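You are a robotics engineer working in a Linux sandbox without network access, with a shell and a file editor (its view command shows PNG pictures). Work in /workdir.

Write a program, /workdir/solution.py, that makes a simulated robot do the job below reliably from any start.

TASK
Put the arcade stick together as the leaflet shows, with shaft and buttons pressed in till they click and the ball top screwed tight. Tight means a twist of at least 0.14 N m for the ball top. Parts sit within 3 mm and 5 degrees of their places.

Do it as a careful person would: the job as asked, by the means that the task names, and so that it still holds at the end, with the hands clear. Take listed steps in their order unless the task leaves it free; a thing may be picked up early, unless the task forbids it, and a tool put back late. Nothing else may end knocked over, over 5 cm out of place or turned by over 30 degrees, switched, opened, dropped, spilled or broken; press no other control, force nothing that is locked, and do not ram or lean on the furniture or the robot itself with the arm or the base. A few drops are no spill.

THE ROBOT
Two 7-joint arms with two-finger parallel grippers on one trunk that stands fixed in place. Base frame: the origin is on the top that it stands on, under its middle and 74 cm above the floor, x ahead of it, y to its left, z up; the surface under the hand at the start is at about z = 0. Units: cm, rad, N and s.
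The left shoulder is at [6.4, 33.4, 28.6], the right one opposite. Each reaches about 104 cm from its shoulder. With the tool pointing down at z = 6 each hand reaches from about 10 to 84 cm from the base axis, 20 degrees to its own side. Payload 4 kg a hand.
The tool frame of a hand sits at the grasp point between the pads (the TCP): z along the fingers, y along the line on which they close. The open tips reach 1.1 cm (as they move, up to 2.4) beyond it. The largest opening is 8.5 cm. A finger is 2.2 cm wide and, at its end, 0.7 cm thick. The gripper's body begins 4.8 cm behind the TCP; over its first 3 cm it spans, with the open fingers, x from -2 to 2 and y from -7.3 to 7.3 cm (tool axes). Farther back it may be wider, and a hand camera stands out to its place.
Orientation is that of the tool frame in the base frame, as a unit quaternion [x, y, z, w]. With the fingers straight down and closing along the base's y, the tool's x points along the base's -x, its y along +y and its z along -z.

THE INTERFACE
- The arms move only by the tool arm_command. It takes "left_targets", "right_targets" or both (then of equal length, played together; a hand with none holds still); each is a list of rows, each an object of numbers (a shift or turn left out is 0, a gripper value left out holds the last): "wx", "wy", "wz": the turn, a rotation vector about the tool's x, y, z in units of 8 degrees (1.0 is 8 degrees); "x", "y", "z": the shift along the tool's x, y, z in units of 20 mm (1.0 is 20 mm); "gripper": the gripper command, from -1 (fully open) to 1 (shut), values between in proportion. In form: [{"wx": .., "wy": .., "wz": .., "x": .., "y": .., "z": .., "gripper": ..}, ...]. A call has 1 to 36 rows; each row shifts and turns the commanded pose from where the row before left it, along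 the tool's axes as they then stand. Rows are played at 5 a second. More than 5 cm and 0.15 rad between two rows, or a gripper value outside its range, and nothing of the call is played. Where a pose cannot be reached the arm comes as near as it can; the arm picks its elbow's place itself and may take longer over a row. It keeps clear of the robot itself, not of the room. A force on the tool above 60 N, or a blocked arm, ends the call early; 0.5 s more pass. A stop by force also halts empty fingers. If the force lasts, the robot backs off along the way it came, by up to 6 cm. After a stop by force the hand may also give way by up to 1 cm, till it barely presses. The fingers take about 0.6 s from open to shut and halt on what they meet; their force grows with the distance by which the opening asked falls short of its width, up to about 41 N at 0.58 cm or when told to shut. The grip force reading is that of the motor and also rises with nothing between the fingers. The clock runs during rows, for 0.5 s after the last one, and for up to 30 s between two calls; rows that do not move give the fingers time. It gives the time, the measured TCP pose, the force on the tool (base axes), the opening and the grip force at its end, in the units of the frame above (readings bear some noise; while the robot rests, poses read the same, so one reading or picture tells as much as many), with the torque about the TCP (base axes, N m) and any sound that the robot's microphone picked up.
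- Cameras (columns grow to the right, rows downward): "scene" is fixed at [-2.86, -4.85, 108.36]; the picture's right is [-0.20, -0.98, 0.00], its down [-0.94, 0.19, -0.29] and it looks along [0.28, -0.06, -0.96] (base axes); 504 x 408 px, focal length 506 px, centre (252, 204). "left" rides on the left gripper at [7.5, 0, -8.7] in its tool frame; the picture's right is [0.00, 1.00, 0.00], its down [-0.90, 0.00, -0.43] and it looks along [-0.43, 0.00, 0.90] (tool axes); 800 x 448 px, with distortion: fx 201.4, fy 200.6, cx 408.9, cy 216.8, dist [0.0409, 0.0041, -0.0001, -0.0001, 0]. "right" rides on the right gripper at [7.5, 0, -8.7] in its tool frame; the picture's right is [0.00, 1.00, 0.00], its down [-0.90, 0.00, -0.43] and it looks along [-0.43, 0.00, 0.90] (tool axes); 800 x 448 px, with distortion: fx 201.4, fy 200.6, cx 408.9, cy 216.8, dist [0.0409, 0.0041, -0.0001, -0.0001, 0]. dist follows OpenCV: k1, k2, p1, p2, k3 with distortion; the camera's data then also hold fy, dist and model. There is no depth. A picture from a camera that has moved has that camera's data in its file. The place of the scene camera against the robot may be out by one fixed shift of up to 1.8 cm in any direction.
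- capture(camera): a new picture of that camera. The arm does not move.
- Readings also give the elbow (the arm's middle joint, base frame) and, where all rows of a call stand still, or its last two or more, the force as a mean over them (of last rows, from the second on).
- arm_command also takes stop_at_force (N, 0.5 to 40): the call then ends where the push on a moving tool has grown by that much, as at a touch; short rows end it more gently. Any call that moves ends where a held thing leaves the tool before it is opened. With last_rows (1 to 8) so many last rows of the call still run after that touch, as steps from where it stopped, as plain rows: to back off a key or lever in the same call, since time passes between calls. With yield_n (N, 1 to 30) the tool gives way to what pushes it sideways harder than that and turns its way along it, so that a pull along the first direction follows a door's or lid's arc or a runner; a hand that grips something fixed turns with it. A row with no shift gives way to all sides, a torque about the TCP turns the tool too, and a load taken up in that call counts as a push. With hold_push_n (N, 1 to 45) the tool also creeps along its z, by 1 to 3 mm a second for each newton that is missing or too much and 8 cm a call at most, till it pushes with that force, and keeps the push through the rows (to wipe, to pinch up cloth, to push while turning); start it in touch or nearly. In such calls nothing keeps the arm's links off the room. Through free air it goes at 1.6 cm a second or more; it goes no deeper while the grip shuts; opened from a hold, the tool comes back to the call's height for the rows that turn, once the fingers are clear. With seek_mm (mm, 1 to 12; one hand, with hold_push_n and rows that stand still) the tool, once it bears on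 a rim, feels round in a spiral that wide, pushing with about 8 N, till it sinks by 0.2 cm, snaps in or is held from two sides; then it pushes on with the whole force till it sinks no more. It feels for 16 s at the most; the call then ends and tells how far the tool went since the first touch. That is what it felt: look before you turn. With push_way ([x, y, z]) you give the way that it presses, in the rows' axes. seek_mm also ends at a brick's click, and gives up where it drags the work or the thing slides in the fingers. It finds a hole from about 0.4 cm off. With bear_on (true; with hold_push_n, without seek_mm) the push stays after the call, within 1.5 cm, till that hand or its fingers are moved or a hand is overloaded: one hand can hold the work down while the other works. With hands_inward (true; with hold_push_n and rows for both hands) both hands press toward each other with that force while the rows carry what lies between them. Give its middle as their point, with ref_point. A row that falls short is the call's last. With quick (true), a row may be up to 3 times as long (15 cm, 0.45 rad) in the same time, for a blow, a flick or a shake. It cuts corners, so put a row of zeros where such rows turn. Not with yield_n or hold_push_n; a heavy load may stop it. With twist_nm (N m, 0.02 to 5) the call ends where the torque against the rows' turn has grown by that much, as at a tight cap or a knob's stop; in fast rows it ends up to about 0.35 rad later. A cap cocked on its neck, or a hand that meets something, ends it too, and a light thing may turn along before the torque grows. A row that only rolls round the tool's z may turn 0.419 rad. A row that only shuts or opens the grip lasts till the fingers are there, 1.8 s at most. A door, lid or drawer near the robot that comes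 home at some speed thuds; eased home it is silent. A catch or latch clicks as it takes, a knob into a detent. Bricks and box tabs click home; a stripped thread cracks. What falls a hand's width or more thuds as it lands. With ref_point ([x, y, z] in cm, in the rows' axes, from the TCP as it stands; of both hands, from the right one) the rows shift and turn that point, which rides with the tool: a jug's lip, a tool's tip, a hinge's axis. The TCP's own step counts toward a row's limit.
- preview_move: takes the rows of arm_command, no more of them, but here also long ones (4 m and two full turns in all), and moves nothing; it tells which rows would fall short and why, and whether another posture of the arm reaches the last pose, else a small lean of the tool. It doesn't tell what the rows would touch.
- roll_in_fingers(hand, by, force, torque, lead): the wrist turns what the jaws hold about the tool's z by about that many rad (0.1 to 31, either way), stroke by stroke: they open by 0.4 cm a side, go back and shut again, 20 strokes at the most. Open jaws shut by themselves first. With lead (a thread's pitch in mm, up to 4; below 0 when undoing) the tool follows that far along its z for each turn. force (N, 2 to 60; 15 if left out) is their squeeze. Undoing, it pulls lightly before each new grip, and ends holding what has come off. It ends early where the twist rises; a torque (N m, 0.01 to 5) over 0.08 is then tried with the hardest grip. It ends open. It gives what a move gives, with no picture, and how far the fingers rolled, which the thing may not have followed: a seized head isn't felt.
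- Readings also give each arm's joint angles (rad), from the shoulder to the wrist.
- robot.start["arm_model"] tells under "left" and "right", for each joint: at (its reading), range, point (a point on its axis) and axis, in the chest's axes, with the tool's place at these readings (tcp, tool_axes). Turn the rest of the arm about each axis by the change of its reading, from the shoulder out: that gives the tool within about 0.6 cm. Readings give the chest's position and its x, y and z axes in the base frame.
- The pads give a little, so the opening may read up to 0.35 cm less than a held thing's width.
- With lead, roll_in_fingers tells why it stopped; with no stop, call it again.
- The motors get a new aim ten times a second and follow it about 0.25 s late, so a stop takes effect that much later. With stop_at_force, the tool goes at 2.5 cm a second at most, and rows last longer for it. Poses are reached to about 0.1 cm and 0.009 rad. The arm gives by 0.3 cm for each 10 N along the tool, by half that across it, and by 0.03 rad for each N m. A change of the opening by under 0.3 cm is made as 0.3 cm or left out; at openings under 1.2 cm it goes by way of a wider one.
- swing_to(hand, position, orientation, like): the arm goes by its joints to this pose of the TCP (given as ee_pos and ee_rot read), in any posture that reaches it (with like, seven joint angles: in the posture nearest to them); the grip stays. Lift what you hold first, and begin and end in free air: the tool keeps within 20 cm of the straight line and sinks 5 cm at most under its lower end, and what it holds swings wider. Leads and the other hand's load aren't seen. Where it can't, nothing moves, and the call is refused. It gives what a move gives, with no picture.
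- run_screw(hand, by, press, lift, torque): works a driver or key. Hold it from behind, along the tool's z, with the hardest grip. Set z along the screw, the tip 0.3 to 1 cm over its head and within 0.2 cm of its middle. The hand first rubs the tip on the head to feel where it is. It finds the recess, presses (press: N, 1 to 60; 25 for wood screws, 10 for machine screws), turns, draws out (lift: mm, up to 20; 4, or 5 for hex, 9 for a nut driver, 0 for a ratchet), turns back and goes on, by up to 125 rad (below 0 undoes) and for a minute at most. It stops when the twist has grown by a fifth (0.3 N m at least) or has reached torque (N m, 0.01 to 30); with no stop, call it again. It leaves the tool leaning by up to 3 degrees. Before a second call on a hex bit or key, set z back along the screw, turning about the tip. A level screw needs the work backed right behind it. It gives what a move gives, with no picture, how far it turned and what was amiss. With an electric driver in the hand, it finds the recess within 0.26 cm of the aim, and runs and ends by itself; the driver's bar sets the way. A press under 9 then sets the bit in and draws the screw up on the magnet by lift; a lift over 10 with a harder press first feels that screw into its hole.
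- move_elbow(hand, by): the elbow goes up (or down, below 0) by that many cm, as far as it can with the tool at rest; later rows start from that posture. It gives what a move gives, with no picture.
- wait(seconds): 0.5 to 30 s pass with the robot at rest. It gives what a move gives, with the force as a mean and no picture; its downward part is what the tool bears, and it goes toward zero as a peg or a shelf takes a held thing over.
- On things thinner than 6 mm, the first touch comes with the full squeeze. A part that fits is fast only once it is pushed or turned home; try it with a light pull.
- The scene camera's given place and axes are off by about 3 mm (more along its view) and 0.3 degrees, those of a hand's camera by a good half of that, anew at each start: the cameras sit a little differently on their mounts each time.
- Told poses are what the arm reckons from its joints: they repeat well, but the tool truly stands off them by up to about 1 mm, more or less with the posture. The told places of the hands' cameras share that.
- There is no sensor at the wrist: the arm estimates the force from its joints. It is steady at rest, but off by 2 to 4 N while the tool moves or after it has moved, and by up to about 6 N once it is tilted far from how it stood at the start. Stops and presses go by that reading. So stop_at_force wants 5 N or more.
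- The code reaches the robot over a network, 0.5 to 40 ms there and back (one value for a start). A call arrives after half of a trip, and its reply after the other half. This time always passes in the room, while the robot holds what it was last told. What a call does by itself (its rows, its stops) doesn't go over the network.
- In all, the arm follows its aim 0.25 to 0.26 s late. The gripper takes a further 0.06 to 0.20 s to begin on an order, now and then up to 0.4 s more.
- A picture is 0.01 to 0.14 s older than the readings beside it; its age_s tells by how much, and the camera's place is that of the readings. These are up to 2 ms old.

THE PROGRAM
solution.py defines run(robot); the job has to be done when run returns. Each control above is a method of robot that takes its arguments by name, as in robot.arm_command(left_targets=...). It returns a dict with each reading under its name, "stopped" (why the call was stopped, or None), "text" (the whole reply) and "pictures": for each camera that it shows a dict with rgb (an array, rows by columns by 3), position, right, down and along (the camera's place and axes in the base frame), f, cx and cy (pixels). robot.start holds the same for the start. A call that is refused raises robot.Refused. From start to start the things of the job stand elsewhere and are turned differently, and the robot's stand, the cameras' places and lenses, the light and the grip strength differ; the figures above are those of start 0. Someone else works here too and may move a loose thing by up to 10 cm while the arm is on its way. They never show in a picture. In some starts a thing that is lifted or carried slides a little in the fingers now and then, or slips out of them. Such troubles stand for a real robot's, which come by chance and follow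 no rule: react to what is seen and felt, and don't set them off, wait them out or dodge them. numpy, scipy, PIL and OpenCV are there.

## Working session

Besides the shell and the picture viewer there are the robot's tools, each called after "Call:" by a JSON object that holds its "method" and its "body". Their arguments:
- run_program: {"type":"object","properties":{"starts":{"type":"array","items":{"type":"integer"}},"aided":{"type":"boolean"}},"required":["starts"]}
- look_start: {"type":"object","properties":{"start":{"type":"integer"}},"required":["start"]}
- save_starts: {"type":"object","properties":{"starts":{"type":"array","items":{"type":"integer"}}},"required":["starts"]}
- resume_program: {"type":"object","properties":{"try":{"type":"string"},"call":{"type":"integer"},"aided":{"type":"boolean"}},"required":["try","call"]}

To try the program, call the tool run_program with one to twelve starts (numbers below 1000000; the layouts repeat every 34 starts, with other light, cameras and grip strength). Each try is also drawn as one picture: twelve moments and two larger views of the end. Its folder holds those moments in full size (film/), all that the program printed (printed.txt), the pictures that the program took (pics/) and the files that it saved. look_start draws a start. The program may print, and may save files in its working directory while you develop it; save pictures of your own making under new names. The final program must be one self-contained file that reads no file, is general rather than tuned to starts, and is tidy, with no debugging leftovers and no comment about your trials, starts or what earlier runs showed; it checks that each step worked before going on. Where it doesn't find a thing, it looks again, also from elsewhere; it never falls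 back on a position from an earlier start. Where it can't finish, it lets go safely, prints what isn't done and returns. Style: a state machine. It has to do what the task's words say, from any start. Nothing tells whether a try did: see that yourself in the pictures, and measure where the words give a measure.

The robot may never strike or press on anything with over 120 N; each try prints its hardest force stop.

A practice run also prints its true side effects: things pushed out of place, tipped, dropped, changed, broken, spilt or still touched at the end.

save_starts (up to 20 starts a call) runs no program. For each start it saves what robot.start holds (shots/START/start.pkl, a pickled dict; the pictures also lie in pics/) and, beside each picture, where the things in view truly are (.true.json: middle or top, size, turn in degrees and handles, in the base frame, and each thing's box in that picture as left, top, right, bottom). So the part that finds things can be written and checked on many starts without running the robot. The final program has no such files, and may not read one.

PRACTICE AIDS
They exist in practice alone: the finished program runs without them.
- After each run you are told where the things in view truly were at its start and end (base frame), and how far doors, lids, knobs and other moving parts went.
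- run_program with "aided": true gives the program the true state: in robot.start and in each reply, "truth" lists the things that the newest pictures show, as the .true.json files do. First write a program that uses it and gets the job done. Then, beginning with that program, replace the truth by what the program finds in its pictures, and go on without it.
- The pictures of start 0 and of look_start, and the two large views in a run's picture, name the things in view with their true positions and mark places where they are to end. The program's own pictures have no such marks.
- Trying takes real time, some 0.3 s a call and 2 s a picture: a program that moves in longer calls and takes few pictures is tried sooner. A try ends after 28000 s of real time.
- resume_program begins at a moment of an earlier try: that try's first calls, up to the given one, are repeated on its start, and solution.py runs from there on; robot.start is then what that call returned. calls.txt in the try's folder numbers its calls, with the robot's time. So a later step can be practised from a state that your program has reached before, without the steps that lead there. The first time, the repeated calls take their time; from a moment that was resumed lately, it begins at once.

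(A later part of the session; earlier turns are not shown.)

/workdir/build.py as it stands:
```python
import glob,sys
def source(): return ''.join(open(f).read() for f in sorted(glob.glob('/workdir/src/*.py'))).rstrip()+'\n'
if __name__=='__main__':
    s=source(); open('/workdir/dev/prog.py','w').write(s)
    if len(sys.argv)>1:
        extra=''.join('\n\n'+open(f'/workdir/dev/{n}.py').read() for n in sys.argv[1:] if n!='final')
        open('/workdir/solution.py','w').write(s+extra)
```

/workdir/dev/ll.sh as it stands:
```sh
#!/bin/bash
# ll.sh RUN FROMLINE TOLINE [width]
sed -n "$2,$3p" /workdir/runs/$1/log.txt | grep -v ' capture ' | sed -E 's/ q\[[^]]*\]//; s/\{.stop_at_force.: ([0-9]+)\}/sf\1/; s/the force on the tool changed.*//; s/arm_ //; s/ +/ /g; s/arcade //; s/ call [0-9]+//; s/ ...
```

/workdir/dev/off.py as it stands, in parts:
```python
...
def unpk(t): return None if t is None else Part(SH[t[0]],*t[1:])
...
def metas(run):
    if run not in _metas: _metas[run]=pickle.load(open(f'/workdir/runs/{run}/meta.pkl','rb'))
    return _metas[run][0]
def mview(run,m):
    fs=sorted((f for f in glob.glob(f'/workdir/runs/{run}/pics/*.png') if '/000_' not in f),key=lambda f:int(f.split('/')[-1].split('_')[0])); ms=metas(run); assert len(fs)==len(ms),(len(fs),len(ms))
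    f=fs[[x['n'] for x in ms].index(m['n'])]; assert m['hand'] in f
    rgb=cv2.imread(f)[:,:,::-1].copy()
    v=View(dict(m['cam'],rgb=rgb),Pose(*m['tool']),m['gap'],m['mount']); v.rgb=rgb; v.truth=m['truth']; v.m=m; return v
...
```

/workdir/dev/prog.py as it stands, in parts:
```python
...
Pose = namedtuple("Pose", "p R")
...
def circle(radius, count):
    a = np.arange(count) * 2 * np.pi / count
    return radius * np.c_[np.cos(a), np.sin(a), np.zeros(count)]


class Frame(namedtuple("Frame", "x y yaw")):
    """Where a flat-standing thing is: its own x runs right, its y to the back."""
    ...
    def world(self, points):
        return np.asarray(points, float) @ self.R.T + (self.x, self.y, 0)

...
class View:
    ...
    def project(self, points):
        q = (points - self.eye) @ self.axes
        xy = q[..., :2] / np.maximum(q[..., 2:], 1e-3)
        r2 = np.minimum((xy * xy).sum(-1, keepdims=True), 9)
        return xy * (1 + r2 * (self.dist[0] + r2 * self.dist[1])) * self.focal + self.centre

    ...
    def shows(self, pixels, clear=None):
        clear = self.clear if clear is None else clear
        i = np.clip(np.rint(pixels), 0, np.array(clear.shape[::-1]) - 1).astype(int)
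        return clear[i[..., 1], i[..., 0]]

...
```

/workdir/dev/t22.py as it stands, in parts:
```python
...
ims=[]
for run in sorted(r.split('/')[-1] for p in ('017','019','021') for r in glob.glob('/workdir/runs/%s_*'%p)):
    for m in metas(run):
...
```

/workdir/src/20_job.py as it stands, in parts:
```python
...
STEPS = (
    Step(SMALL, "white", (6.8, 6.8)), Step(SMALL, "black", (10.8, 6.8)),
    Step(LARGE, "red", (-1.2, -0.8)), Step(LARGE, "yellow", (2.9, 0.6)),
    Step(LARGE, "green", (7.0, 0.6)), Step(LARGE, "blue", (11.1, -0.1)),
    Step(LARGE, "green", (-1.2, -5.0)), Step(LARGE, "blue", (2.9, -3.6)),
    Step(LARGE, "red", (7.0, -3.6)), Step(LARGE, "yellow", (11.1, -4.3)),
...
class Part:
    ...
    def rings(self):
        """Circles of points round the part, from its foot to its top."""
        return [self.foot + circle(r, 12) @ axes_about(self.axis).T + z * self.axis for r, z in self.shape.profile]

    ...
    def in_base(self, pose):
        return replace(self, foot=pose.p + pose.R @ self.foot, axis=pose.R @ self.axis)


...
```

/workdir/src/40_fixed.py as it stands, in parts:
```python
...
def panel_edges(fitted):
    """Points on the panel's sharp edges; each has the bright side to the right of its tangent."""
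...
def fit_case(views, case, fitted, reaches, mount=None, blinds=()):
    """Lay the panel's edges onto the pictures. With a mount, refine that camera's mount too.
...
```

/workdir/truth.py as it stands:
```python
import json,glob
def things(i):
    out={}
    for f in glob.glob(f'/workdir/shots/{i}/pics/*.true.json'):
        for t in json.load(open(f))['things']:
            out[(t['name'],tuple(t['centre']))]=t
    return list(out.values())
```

```bash
cd /workdir; grep -H -B3 "^SEEK" runs/0{17,18,19,21,22}_*/log.txt | grep -v " capture " | sed -E 's/ q\[[^]]*\]//; s/runs.//; s/.log.txt//; s/; the commanded.*//; s/ +/ /g' | cut -c1-170; cat dev/slides.py; cd dev; python slides.py 022 | cut -c1-400
```

```text
022_start17- 200 258.9 arm_ r n1 p[ 32.83 -52.82 3.81] y150.3/-14.9/-0.2 F[0 1 3] g3.26 
022_start17-CARRY step 5 call 200 t=259
022_start17- 202 260.8 arm_ r n16 p[ 33.82 -42.9 12.02] y170.6/-15.0/0.3 F[-1 1 1] g0.00 stopped in row 7 (right hand): the held thing left the tool
022_start17:SEEK step 5 call 202 t=261
--
022_start7- 110 144.5 arm_ r n1 p[ 42.66 -37.59 3.91] y-165.1/0.0/-0.2 F[-1 -1 3] g3.29 
022_start7-CARRY step 2 call 110 t=144
022_start7- 112 147.8 arm_ r n14 p[24.91 -7.01 12.15] y-105.0/-0.2/-0.1 F[ 0 -1 1] g0.00 stopped in row 14 (right hand): the held thing left the tool
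022_start7:SEEK step 2 call 112 t=148
--
022_start7- 222 272.2 arm_ r n1 p[ 42.63 -41.01 3.93] y165.2/-0.1/0.0 F[1 1 0] g3.31 
022_start7-CARRY step 3 call 222 t=272
022_start7- 224 273.8 arm_ r n14 p[ 42.19 -30.89 12.11] y-178.9/0.1/0.5 F[1 0 1] g0.00 stopped in row 7 (right hand): the held thing left the tool
022_start7:SEEK step 3 call 224 t=274
--
022_start7-CARRY step 3 call 442 t=531
022_start7-SET_DOWN step 3 call 442 t=531
022_start7- 444 532.5 arm_ r n18 p[ 61.41 -28.42 11.25] y104.5/-27.9/0.1 F[1 1 2] g0.00 stopped in row 4 (right hand): the held thing left the tool
022_start7:SEEK step 3 call 444 t=532
import sys,re,glob
for f in sorted(glob.glob(f'/workdir/runs/{sys.argv[1]}_start*/log.txt')):
    L=open(f).read().split('\n'); out=[]; step=None; n={}
    for l in L:
        m=re.match(r'([A-Z_]+) step (\d+)',l)
        if m: step=int(m[2]); n[m[1],step]=n.get((m[1],step),0)+1
        m=re.search(r'find_load: foot \[(.*?)\]->\[(.*?)\] slant (\S+)->(\S+) s(\S+)(.*)',l)
        if m:
            a,b=[list(map(float,m[k].split())) for k in (1,2)]; d=[round(y-x,2) for x,y in zip(a,b)]
            e=re.search(r'err\[(.*?)\] tilt (\d+)',m[6])
            if step<13 and (max(map(abs,d))>.25 or abs(float(m[3])-float(m[4]))>3 or float(m[5])<.5 or n['ALIGN',step]>1): out.append('  %d.%d d%s sl %s>%s s%s %s'%(step,n['ALIGN',step],d,m[3],m[4],m[5],e and '%s t%s'%(e[1],e[2])))
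    print(f.split('/')[-2]); print('\n'.join(re.sub(' +',' ',o) for o in out[:9]))
022_start12

022_start13

022_start14
 0.2 d[0.0, 0.02, 0.02] sl -0.2>-1.8 s0.71 0.05 0.15 -0.07 t0
022_start15

022_start16

022_start17
 5.2 d[-0.04, 0.03, 0.02] sl -14.8>-13.2 s0.72 -0.1 -0.14 -0.12 t0
 11.1 d[-0.05, 0.02, 0.03] sl 0.1>1.0 s0.45 -0. -0.01 -0.02 t0
022_start18

022_start2
 0.2 d[-0.02, -0.04, 0.01] sl -19.1>-17.4 s0.76 0.01 -0.19 -0.09 t2
 0.3 d[0.08, -0.02, -0.01] sl -17.4>-15.6 s0.71 -0.04 -0.1 -0.04 t6
 0.4 d[-0.06, 0.03, -0.02] sl -15.6>-13.7 s0.72 -0.04 -0.19 -0.01 t9
 0.5 d[0.02, -0.02, -0.07] sl -0.1>-0.9 s0.84 -0.09 -0.1 0.08 t0
 7.2 d[0.08, 0.0, -0.01] sl -0.5>-2.1 s0.81 0.1 -0.07 0.09 t0
022_start23
 11.1 d[-0.04, -0.01, 0.03] sl -0.1>0.8 s0.48 0.07 0.03 0.03 t0
022_start3

022_start4
 0.2 d[-0.08, 0.0, 0.04] sl -19.3>-17.4 s0.69 -0.04 0.11 -0.04 t0
 0.3 d[0.02, -0.01, 0.03] sl -17.4>-18.8 s0.74 -0.02 0.09 -0.12 t2
022_start7
 2.1 d[0.05, 0.1, 0.01] sl -0.2>-0.8 s0.44 -0.32 0.32 -0.33 t46
 2.2 d[0.73, 0.06, -0.01] sl -0.8>-6.6 s0.41 -0.55 0.39 2.3 t41
 2.3 d[1.09, 0.02, -0.07] sl -6.6>-12.7 s0.39 -0.78 0.49 2.98 t41
 2.4 d[1.27, 0.09, -0.08] sl -12.7>-19.0 s0.50 -0.94 0.56 2.88 t41
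 2.5 d[0.26, -0.03, -0.04] sl -19.0>-21.2 s0.30 -0.17 0.08 2.99 t41
 3.2 d[0.56, 0.0, 0.0] sl -14.7>-12.9 s0.38 0.43 0.21 2.38 t37
 3.3 d[-0.06, 0.01, -0.03] sl -12.9>-15.0 s0.27 -0.11 -0.29 2.07 t37
 3.4 d[0.08, 0.01, -0.03] sl -15.0>-17.0 s0.33 0.05 -0.23 2.07 t37
 3.5 d[0.09, -0.07, -0.03] sl -0.0>-0.3 s0.78 0.11 -0.13 0.02 t0
```

View /workdir/runs/022_start7/film.png

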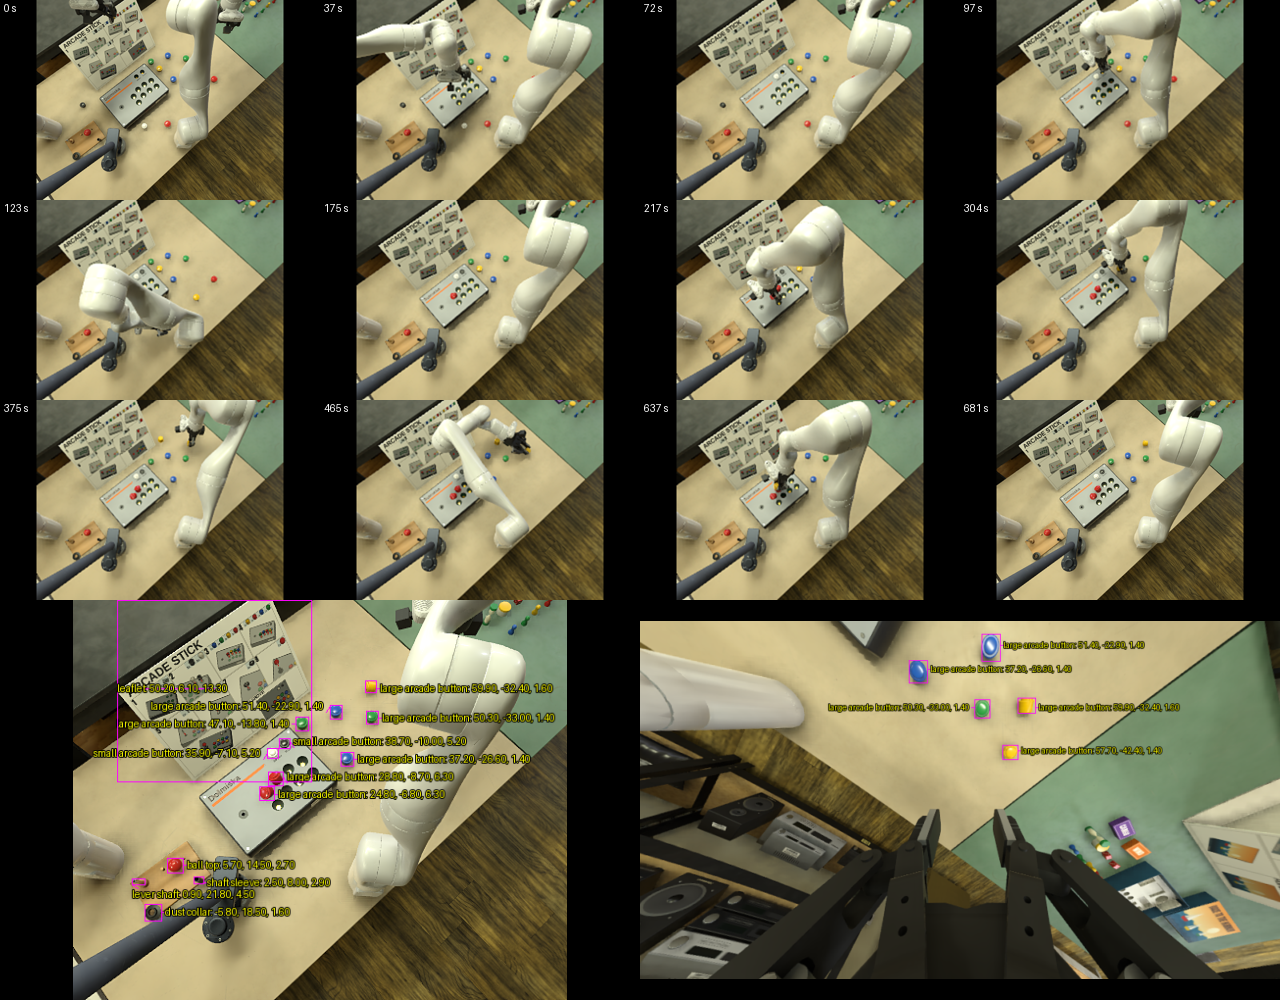

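```bash
cd /workdir/dev; cat > t23.py <<'E'
from off import *
import collections
R=collections.defaultdict(list)
for run in sorted(r.split('/')[-1] for p in sys.argv[1:] for r in glob.glob('/workdir/runs/%s_*'%p)):
    last=None; out=[]
    for m in metas(run):
        if m['state']=='ALIGN' and last!='ALIGN':
            load=unpk(m['load']); tool=Pose(*m['tool']); p=load.in_base(tool)
            T=[t for t in m['truth'] if load.shape.name.split()[-1] in t['name']]
            if T:
                t=min(T,key=lambda t:np.linalg.norm(np.subtract(t['centre'],p.middle)))
                e=(np.array(t['centre'])-p.middle)@tool.R
                R[load.shape.name].append(e)
                if np.abs(e).max()>.22 or t['tilt']>4: out.append('%d:%s t%d'%(m['fitted'],e.round(1),t['tilt']))
        last=m['state']
    if out: print(run,' '.join(out))
for k,v in R.items(): print(k,len(v),np.median(v,0),np.percentile(np.abs(v),90,axis=0))
E
python t23.py 017 019 021 022 | sed 's/  */ /g'; grep -h "find_shaft\|find_load" ../runs/022_*/log.txt | grep "lever" | grep find_load | sed 's/  */ /g' | cut -c12-140
```

```text
017_start1 0:[ 0.3 0. -0. ] t0 8:[0.3 0. 0. ] t0
019_start13 10:[ 0.4 -0. -0. ] t1
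019_start2 1:[ 0.1 -0. 0.3] t0 13:[ 0.2 -0.1 0.1] t107
019_start3 10:[ 0.9 -0. -0. ] t0
019_start8 10:[0.3 0. 0. ] t0
019_start9 5:[ 0.3 -0. 0. ] t0 7:[ 0.3 -0. -0. ] t0
021_start13 13:[-0.1 0.1 0.1] t46
021_start17 10:[ 0.2 -0. 2. ] t0
021_start23 10:[-0.1 -0. 0.9] t0
021_start3 10:[0.8 0. 0. ] t0
022_start12 3:[ 0.3 -0. 0.1] t0 13:[ 0.2 0. -0.1] t6
022_start14 1:[0.3 0. 0.1] t0
022_start17 1:[ 0.2 -0.1 -0. ] t0
022_start2 2:[ 0.2 0. -0. ] t0 5:[ 0.3 0. -0. ] t0
022_start23 7:[ 0.2 -0. 0.4] t0
022_start7 1:[ 0.3 -0. 0.3] t0 2:[-0.4 -0. -0.3] t46 3:[ 0.2 -0. -0. ] t0 3:[ 0.2 0. -0. ] t0
small button 53 [ 0.08 -0.01 -0.01] [0.18 0.06 0.06]
large button 196 [ 0.06 0. -0.01] [0.19 0.07 0.06]
shaft 27 [-0.1 0. -0.01] [0.32 0.06 0.06]
sleeve 26 [-0. -0.01 -0.01] [0.13 0.06 0.06]
dust collar 25 [-0.01 0. -0. ] [0.14 0.06 0.07]
ball top 25 [ 0.03 -0.02 0.01] [0.14 0.07 0.07]
 foot [-0.02 0. 6.69]->[-0.19 0.04 6.7 ] slant -0.0->0.7 s0.73 ~ lever shaft err[-0.04 -0.06 -0.01] tilt 0 (0.01s)
 foot [-0.11 0. 6.61]->[-0.26 0.03 6.63] slant 0.2->1.2 s0.63 ~ lever shaft err[-0.06 0.01 0.03] tilt 1 (0.01s)
 foot [-0.05 0. 6.62]->[-0.22 0.06 6.64] slant -0.0->0.7 s0.78 ~ lever shaft err[-0.03 0.11 -0.06] tilt 0 (0.01s)
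 foot [-0.07 0. 6.7 ]->[-0.27 -0.02 6.71] slant 0.1->1.0 s0.70 ~ lever shaft err[0.07 0.06 0.01] tilt 0 (0.01s)
 foot [-0.08 0. 6.66]->[-0.21 0.09 6.68] slant 0.2->0.9 s0.77 ~ lever shaft err[ 0.07 0.14 -0.07] tilt 0 (0.01s)
 foot [-0. 0. 6.62]->[-0.13 0.01 6.65] slant -0.2->0.9 s0.62 ~ lever shaft err[-0.02 -0.11 -0.02] tilt 0 (0.01s)
 foot [-0.02 0. 6.56]->[-0.15 0. 6.58] slant 0.1->0.9 s0.65 ~ lever shaft err[-0.06 0.07 -0.04] tilt 0 (0.01s)
 foot [0.04 0. 6.57]->[-0.1 -0.02 6.58] slant -0.3->0.3 s0.74 ~ lever shaft err[ 0.03 -0.04 -0.07] tilt 0 (0.01s)
 foot [-0.01 0. 6.68]->[-0.19 -0. 6.71] slant -0.0->1.2 s0.69 ~ lever shaft err[ 0.07 0.05 -0.02] tilt 0 (0.01s)
 foot [-0.04 0. 6.75]->[-0.14 0.04 6.77] slant 0.1->0.8 s0.77 ~ lever shaft err[ 0.04 0.06 -0.07] tilt 0 (0.01s)
 foot [-0.02 0. 6.64]->[-0.16 -0.01 6.65] slant 0.2->0.5 s0.71 ~ lever shaft err[-0.02 -0.05 -0.04] tilt 0 (0.01s)
```

```bash
cd /workdir; n=$(grep -n "^CHOOSE step 13" runs/022_start13/log.txt | head -1 | cut -d: -f1); dev/ll.sh 022_start13 $n $((n+260)) 150 | grep -v "^INSPECT\|^AIM\|^GRASP\|sf8\|fit_case\| n1 \| n2 \| n5 \|^CARRY" | awk '!(/grip/ && prev ~ /identify/ && ++c%2==1) {print} {prev=$0}' | cut -c1-170 | head -100
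```

```text
CHOOSE step 13 t=387
 320 390.6 r n15 p[46.89 -42.07 34.22] y-90.2/-0.2/0.3 F[-1 0 1] g6.99 
 grip left cost 13.4 p[27.93 38.45 3.14] yp[180. -10.] open 5.7
 322 394.4 l n16 p[27.97 38.37 13.07] y-179.9/-10.3/0.1 F[1 0 1] g5.72 
 identify: red ball top mid[27.77 38.67 1.7 ] ax[0. -0. 1.] s0.64~ ball top err[-0.13 -0.03 0.1 ] tilt 138
 325 398.9 l n18 p[27.98 39.24 7.08] y-104.8/-30.2/-0.1 F[-1 0 0] g5.72 
 identify: red ball top mid[27.82 38.66 1.7 ] ax[-0. 0. 1.] s0.61~ ball top err[-0.08 -0.04 0.1 ] tilt 138
 grip left cost 28.9 p[28.02 39.39 2.96] yp[-105. -30.] open 5.7
SET_DOWN step 13 t=404
 331 412.1 l n36 p[31.34 -14.3 15.34] y35.8/39.3/-0.2 F[0 2 1] g3.41 
 332 415.6 l n15 p[10.05 -12.69 3.94] y-29.8/60.0/-0.1 F[-1 2 3] g3.41 
 333 417.6 l n7 p[10.11 -12.67 2.57] y-30.0/59.9/0.0 F[-2 3 5] g3.41 sf6 
 335 419.8 l n3 p[10.09 -12.7 5.8 ] y-29.9/59.9/-0.1 F[-2 3 3] g4.39 
CHOOSE step 13 t=420
 grip left cost 12.1 p[9.03 -12.05 3.29] yp[-21. 0.] open 5.7
 337 424.0 l n16 p[8.97 -12.02 13.27] y-21.1/0.0/0.2 F[1 0 0] g5.72 
 338 425.8 move l n0 p[8.95 -12. 13.27] y-21.1/0.1/0.1 F[-1 0 0] g5.72 {'by': 15} left hand out of reach, approached as far as the arm can: row 1
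 identify: red large button mid[9.1 -12.3 1.4] ax[0. 0. 1.] s0.71~ ball top err[0. 0.1 -0.3] tilt 43
 341 428.3 l n7 p[9.03 -12.31 6.84] y-21.1/0.2/0.2 F[0 1 1] g5.72 
 identify: red ball top mid[9.08 -12.31 1.7 ] ax[-0. -0. 1.] s0.66~ ball top err[-0.02 0.09 -0. ] tilt 43
 grip left cost 11.0 p[9.08 -12.31 3.17] yp[-21. 0.] open 5.7
SET_DOWN step 13 t=433
 347 437.1 l n17 p[10.74 -17.93 4.15] y-30.0/47.0/0.0 F[-2 0 2] g3.45 
 348 439.1 l n7 p[10.81 -17.99 2.77] y-29.9/47.1/-0.0 F[-2 2 4] g3.45 sf6 
 350 441.3 l n3 p[10.8 -17.97 5.98] y-29.8/47.1/-0.1 F[-2 1 1] g4.45 
CHOOSE step 13 t=441
 grip left cost 1.5 p[9.93 -17.48 3.22] yp[-30. 0.] open 5.7
 352 445.1 l n14 p[9.95 -17.41 13.2 ] y-29.9/-0.3/-0.1 F[0 -1 1] g5.72 
 identify: red large button mid[9.96 -17.24 1.4 ] ax[0. 0. 1.] s0.67~ ball top err[-0.04 0.06 -0.3 ] tilt 0
 355 447.6 l n7 p[10.03 -17.16 6.88] y-29.9/-0.1/-0.1 F[-1 0 0] g5.72 
 identify: red ball top mid[9.95 -17.28 1.7 ] ax[-0. -0. 1.] s0.64~ ball top err[-0.05 0.02 -0. ] tilt 0
 grip left cost 0.6 p[9.95 -17.28 3.17] yp[-30. 0.] open 5.7
 361 458.4 l n23 p[32.38 5.71 15.35] y90.0/-0.0/0.0 F[-1 0 -1] g3.48 
ALIGN step 13 t=458
 find_load: foot [0.07 0. 3.18]->[-0.05 0.06 3.18] slant -0.1->-0.1 s0.76 ~ ball top err[-0.08 0.07 0.07] tilt 0
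 aim [32.32 3.99 13.28]
 364 459.9 l n4 p[32.35 4.07 15.38] y90.0/-0.0/0.0 F[0 1 -2] g3.48 
ALIGN step 13 t=460
 find_load: foot [-0.05 0.06 3.18]->[-0.03 0.08 3.18] slant -0.1->-0.1 s0.59 ~ ball top err[-0.13 0.01 -0. ] tilt 0
 aim [32.32 4. 13.28]
INSERT step 13 t=460
 367 462.0 l n4 p[32.35 4.06 14.15] y90.0/-0.2/0.0 F[0 -1 0] g3.48 sf7 
THREAD step 13 t=464
 369 466.9 l n14 p[31.94 3.88 12.77] y21.4/0.5/0.2 F[-7 -5 6] g3.48 {'hold_push_n': 6} 
 370 468.0 l n3 p[32.36 3.95 12.89] y21.6/0.2/0.2 F[-1 -1 0] g3.48 
 371 470.1 l n8 p[32.38 3.94 13.84] y21.6/0.2/0.0 F[-1 0 -2] g3.48 sf6 
 373 473.6 l n14 p[32.26 4.06 15.43] y90.1/-0.2/0.1 F[1 0 -2] g3.48 
ALIGN step 13 t=474
 find_load: foot [-0.03 0.08 3.18]->[-0.05 0.07 3.18] slant -0.1->-0.1 s0.63 ~ ball top err[-0.11 0.02 0.05] tilt 1
 aim [32.33 3.98 13.28]
INSERT step 13 t=474
 376 475.7 l n4 p[32.28 4.09 14.21] y90.2/-0.4/0.1 F[-1 -2 1] g3.48 sf7 
THREAD step 13 t=478
 379 481.5 l n14 p[31.69 3.78 12.23] y21.4/0.5/0.4 F[-12 -1 5] g3.48 {'hold_push_n': 6} 
 380 482.6 l n3 p[31.76 3.84 12.27] y21.4/0.6/0.4 F[-10 -2 -1] g3.48 
 381 484.8 l n8 p[32.35 4.01 13.39] y21.6/-0.2/-0.0 F[0 0 -1] g3.48 sf6 
 383 488.2 l n14 p[32.32 3.95 15.35] y89.6/-0.2/0.3 F[0 1 -1] g3.48 
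ALIGN step 13 t=488
 find_load: foot [-0.05 0.07 3.18]->[-0.01 0.08 3.18] slant -0.1->-0.1 s0.57 ~ ball top err[-0.06 0.07 -0.03] tilt 2
 aim [32.48 4.2 13.28]
INSERT step 13 t=488
 386 490.5 l n4 p[32.45 4.2 14.14] y89.5/-0.2/0.4 F[0 -1 -1] g3.48 sf7 
THREAD step 13 t=492
 388 495.6 l n14 p[32.17 3.99 12.77] y20.9/0.4/0.2 F[-5 -3 6] g3.48 {'hold_push_n': 6} 
 389 496.7 l n3 p[32.46 4.06 12.92] y20.7/0.1/0.1 F[-2 -3 2] g3.48 
 390 498.7 l n7 p[32.49 4.22 13.7 ] y20.9/-0.0/0.2 F[0 0 -1] g3.48 sf6 
SET_DOWN step 13 t=499
 392 502.3 l n15 p[10.04 -12.75 4.54] y-14.8/-0.4/-0.2 F[-1 0 0] g3.45 
 393 504.1 l n6 p[10.11 -12.73 3.2 ] y-14.8/-0.4/-0.2 F[0 0 2] g3.45 sf6 
 395 506.1 l n3 p[10.08 -12.71 6.38] y-14.7/-0.4/-0.3 F[-1 -1 -2] g4.45 
CHOOSE step 13 t=506
 grip left cost 0.3 p[10.15 -12.67 3.19] yp[-15. 0.] open 5.7
 397 508.2 l n6 p[10.03 -12.66 13.18] y-14.8/-0.2/0.0 F[1 -1 0] g5.72 
 identify: red large button mid[10.18 -12.68 1.4 ] ax[-0. 0. 1.] s0.73~ ball top err[-0.02 0.02 -0.3 ] tilt 0
 400 516.5 l n36 p[9.93 -11.83 14.67] y-130.1/-19.7/0.1 F[-1 1 1] g5.72 
 identify: red ball top mid[10.12 -12.69 1.7 ] ax[0. -0. 1.] s0.65~ ball top err[-0.08 0.01 -0. ] tilt 0
 grip left cost 21.8 p[10.43 -12.28 3.07] yp[-127. -20.] open 5.7
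SET_DOWN step 13 t=524
 406 preview n36 left hand would fall short: row 23, 24, 25, 26, 27, 28 (row 23: the arm would meet the other arm; short by 0.3 cm and 0.017 rad; anot
RECOVER step 13 t=524
 407 529.8 l n27 p[10.33 -12.39 16. ] y-127.3/-19.8/0.1 F[1 0 -1] g3.35 sf30 
SET_DOWN step 13 t=530
 408 preview n36 left hand would fall short: row 22, 23, 24, 25, 26, 27, 28 (row 22: the arm would meet the other arm; short by 0.4 cm and 0.035 rad; 
RECOVER step 13 t=530
 409 531.2 l n4 p[10.39 -12.33 17.04] y-127.3/-19.8/0.1 F[0 0 0] g3.35 sf30 
SET_DOWN step 13 t=531
 410 preview n36 left hand would fall short: row 23, 24, 25, 26, 27, 28 (row 23: the arm would meet the other arm; short by 1.7 cm and 0.157 rad; anot
RECOVER step 13 t=531
 411 532.7 l n4 p[10.32 -12.32 18.02] y-127.3/-19.8/0.1 F[1 -1 0] g3.35 sf30 
 412 534.8 l n7 p[10.29 -12.3 34.09] y-127.1/-19.9/0.3 F[0 0 -1] g3.35 
 413 546.5 swin l n0 p[47.02 41.99 33.96] y90.0/0.0/0.0 F[0 -1 0] g3.35 
SET_DOWN step 13 t=546
 415 552.3 l n26 p[10.5 -17.84 4.14] y-29.8/50.0/0.2 F[-1 1 2] g3.35 
 416 554.2 l n7 p[10.55 -17.78 2.7 ] y-29.8/50.0/0.2 F[-1 2 6] g3.35 sf6 
 418 556.3 l n3 p[10.52 -17.76 5.94] y-29.9/49.9/0.2 F[-2 0 1] g4.39 
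CHOOSE step 13 t=556
 grip left cost 17.2 p[9.52 -17.19 3.32] yp[-29. 0.] open 5.7
 420 560.1 l n14 p[9.48 -17.17 13.29] y-29.4/-0.1/0.3 F[0 -2 0] g5.68 
 identify: red ball top mid[9.68 -17.36 1.7 ] ax[0. -0. 1.] s0.71~ ball top err[-0.02 0.04 -0. ] tilt 78
 423 564.9 l n19 p[9.68 -17.35 6.86] y54.9/-0.3/-0.0 F[0 -1 0] g5.68 
```

```bash
cd /workdir; grep -n "fit_case\|^ALIGN step 1[23]" runs/022_start13/log.txt | tail -14 | sed 's/  */ /g' | cut -c1-130; sed -n '/^def fit_case/,/^def find_case/p' src/40_fixed.py; sed -n 1,45p src/40_fixed.py
```

```text
569: fit_case: [33.45 -5.16] 269.97 true [33.5, -3.6] -90.0 met 0.89 (0.01s)
573:ALIGN step 13 call 364 t=460
576: fit_case: [33.45 -5.17] 270.01 true [33.5, -3.6] -90.0 met 0.91 (0.01s)
588:ALIGN step 13 call 373 t=474
591: fit_case: [33.46 -5.16] 270.00 true [33.5, -3.6] -90.0 met 0.91 (0.01s)
604:ALIGN step 13 call 383 t=488
607: fit_case: [33.54 -5.11] 269.72 true [33.6, -3.5] -90.0 met 0.92 (0.01s)
773:ALIGN step 13 call 484 t=661
776: fit_case: [33.62 -5.22] 269.72 true [33.6, -3.5] -90.0 met 0.75 (0.01s)
789:ALIGN step 13 call 494 t=674
792: fit_case: [33.66 -5.26] 269.77 true [33.6, -3.5] -90.0 met 0.62 (0.01s)
804:ALIGN step 13 call 503 t=688
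807: fit_case: [33.66 -5.23] 269.79 true [33.6, -3.5] -90.0 met 0.58 (0.01s)
906: fit_case: [33.65 -3.55] 269.82 true [33.6, -3.5] -90.0 met 0.99 (0.01s)
def fit_case(views, case, fitted, reaches, mount=None, blinds=()):
    """Lay the panel's edges onto the pictures. With a mount, refine that camera's mount too.

    Gives the case, the mount and the share of the edges in view that were met.
    """
    points, tangents = panel_edges(fitted)
    clears = [view.clear & ~view.mask(blinds, 2) for view in views]
    x = np.r_[case, [] if mount is None else mount]
    spread = np.r_[0.2, 0.2, 0.2, 0.004, 0.004, 0.004]

    def errors(x):
        out = []
        for view, (chosen, pixels, normals) in zip(views, seen):
            if mount is not None:
                view.remount(x[3:])
            out.append(((view.project(Frame(*x[:3]).world(points[chosen])) - pixels) * normals).sum(1))
        return np.concatenate(out)

    def cost(x):
        prior = (x[:3] - case) / (1, 1, 0.1)
        return np.r_[errors(x) / 0.4, prior, [] if mount is None else x[3:] / spread]

    for reach in reaches:
        seen, expected, frame = [], 0, Frame(*x[:3])
        for view, clear in zip(views, clears):
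            world = frame.world(points)
            pixels, normals = view.normals(world, tangents @ frame.R.T)
            steep = unit(view.eye - world)[:, 2] > 0.35
            inside = np.flatnonzero(view.shows(pixels, clear) & steep)
            if len(inside):
                pixels, normals = pixels[inside], normals[inside]
                offset, found = view.edges(pixels, normals, reach, brightening=True)
                seen.append((inside[found], (pixels + offset[:, None] * normals)[found], normals[found]))
            else:
                seen.append((inside, pixels[:0], normals[:0]))
            expected += len(inside)
        if sum(len(s[0]) for s in seen) < 25:
            return case, mount, 0.0
        x = least_squares(cost, x, loss="cauchy", x_scale="jac", max_nfev=12).x
    met = np.count_nonzero(np.abs(errors(x)) < 1.0) / expected
    return Frame(*x[:3]), None if mount is None else x[3:], met


def find_case(views, fitted):
# -------------------------------------------- finding case, leaflet and board

PLAN_ORIGIN = np.array([-25.0, -80.0])      # corner of the top-down maps
PLAN_SIZE = np.array([115.0, 160.0])


def plan_points(per_cm, z):
    """Base-frame points of a top-down map whose columns run along x and rows along y."""
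    xs, ys = (PLAN_ORIGIN[k] + np.arange(PLAN_SIZE[k] * per_cm) / per_cm for k in (0, 1))
    return np.dstack(np.meshgrid(xs, ys) + (np.full((len(ys), len(xs)), z),))


def best_match(plan, pattern, radius, per_cm, yaws):
    """Where a pattern, given as a function of its own x and y, fits a top-down map best."""
    steps = np.arange(-radius * per_cm, radius * per_cm + 1) / per_cm
    x, y = np.meshgrid(steps, steps)
    best = (-np.inf, None)
    for yaw in yaws:
        c, s = np.cos(yaw), np.sin(yaw)
        fit = cv2.filter2D(plan, -1, pattern(c * x + s * y, c * y - s * x).astype(np.float32),
                           borderType=cv2.BORDER_CONSTANT)
        _, top, _, at = cv2.minMaxLoc(fit)
        if top > best[0]:
            best = (top, Frame(*(PLAN_ORIGIN + np.array(at) / per_cm), yaw))
    return best


def contrast(inner, outer):
    return inner / inner.sum() - outer / outer.sum()


def panel_pattern(x, y):
    marks = (np.abs(y - 5.6) < 0.5) & (np.abs(x + 5.5) < 8.3)
    for step, radius in HOLES.items():
        marks |= np.hypot(x - step.place[0], y - step.place[1]) < radius
    return contrast((np.abs(x) < 14.2) & (np.abs(y) < 9.2) & ~marks, marks)


def panel_edges(fitted):
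    """Points on the panel's sharp edges; each has the bright side to the right of its tangent."""
    rings = [(step.place, radius) for step, radius in HOLES.items() if step not in fitted]
    if not any(step.shape is COLLAR for step in fitted):
        rings.append((LEVER, 1.2))
    spokes = circle(1, 24)
    points = [np.array([*place, PANEL]) + radius * spokes for place, radius in rings]
```

```bash
cd /workdir; sed -n 46,58p src/40_fixed.py; cd dev; cat > t24.py <<'E'
from off import *
run='022_start13'
ms=[m for m in metas(run) if m['state']=='ALIGN' and m['fitted']==13]
m=ms[0]; v=mview(run,m); print(m['case'],m['mount'])
case=Frame(*m['case']); im=cv2.resize(v.rgb[:,:,::-1],None,fx=1.6,fy=1.6,interpolation=cv2.INTER_CUBIC)
pts,_=panel_edges(STEPS[:13])
c2,_,met=fit_case([v],case,STEPS[:13],(5,3,2,1.5),blinds=[np.concatenate(unpk(m['load']).in_base(v.tool).rings())]); print(c2,met)
for c,col in ((case,(0,255,0)),(c2,(255,0,255))):
    px=v.project(c.world(pts))
    for q in px[v.shows(px)]*1.6+.3: cv2.circle(im,(int(q[0]),int(q[1])),1,col,-1)
cv2.imwrite('/workdir/m.png',im)
E
python t24.py
```

```text
    bright = [spokes] * len(rings)
    along, across, stripe = span(-14, 14, 0.7), span(-9, 9, 0.7), span(-13.4, 2.2, 0.7)
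    for xs, ys, side in ((along, [9.62], (0, -1)), (along, [-9.62], (0, 1)),
                         ([14.62], across, (-1, 0)), ([-14.62], across, (1, 0)),
                         (stripe, [6.0], (0, 1)), (stripe, [5.2], (0, -1))):
        points.append(grid(xs, ys, [PANEL]))
        bright.append(np.tile((*side, 0), (len(points[-1]), 1)))
    return np.concatenate(points), np.cross(np.concatenate(bright), UP)


def fit_case(views, case, fitted, reaches, mount=None, blinds=()):
    """Lay the panel's edges onto the pictures. With a mount, refine that camera's mount too.

(np.float64(33.5540442170452), np.float64(-3.617578150010213), np.float64(4.712796434209614)) [-0.14  0.17  0.02 -0.   -0.    0.  ]
Frame(x=np.float64(33.451478628359325), y=np.float64(-5.161390596439443), yaw=np.float64(4.711881196332348)) 0.8899082568807339
```

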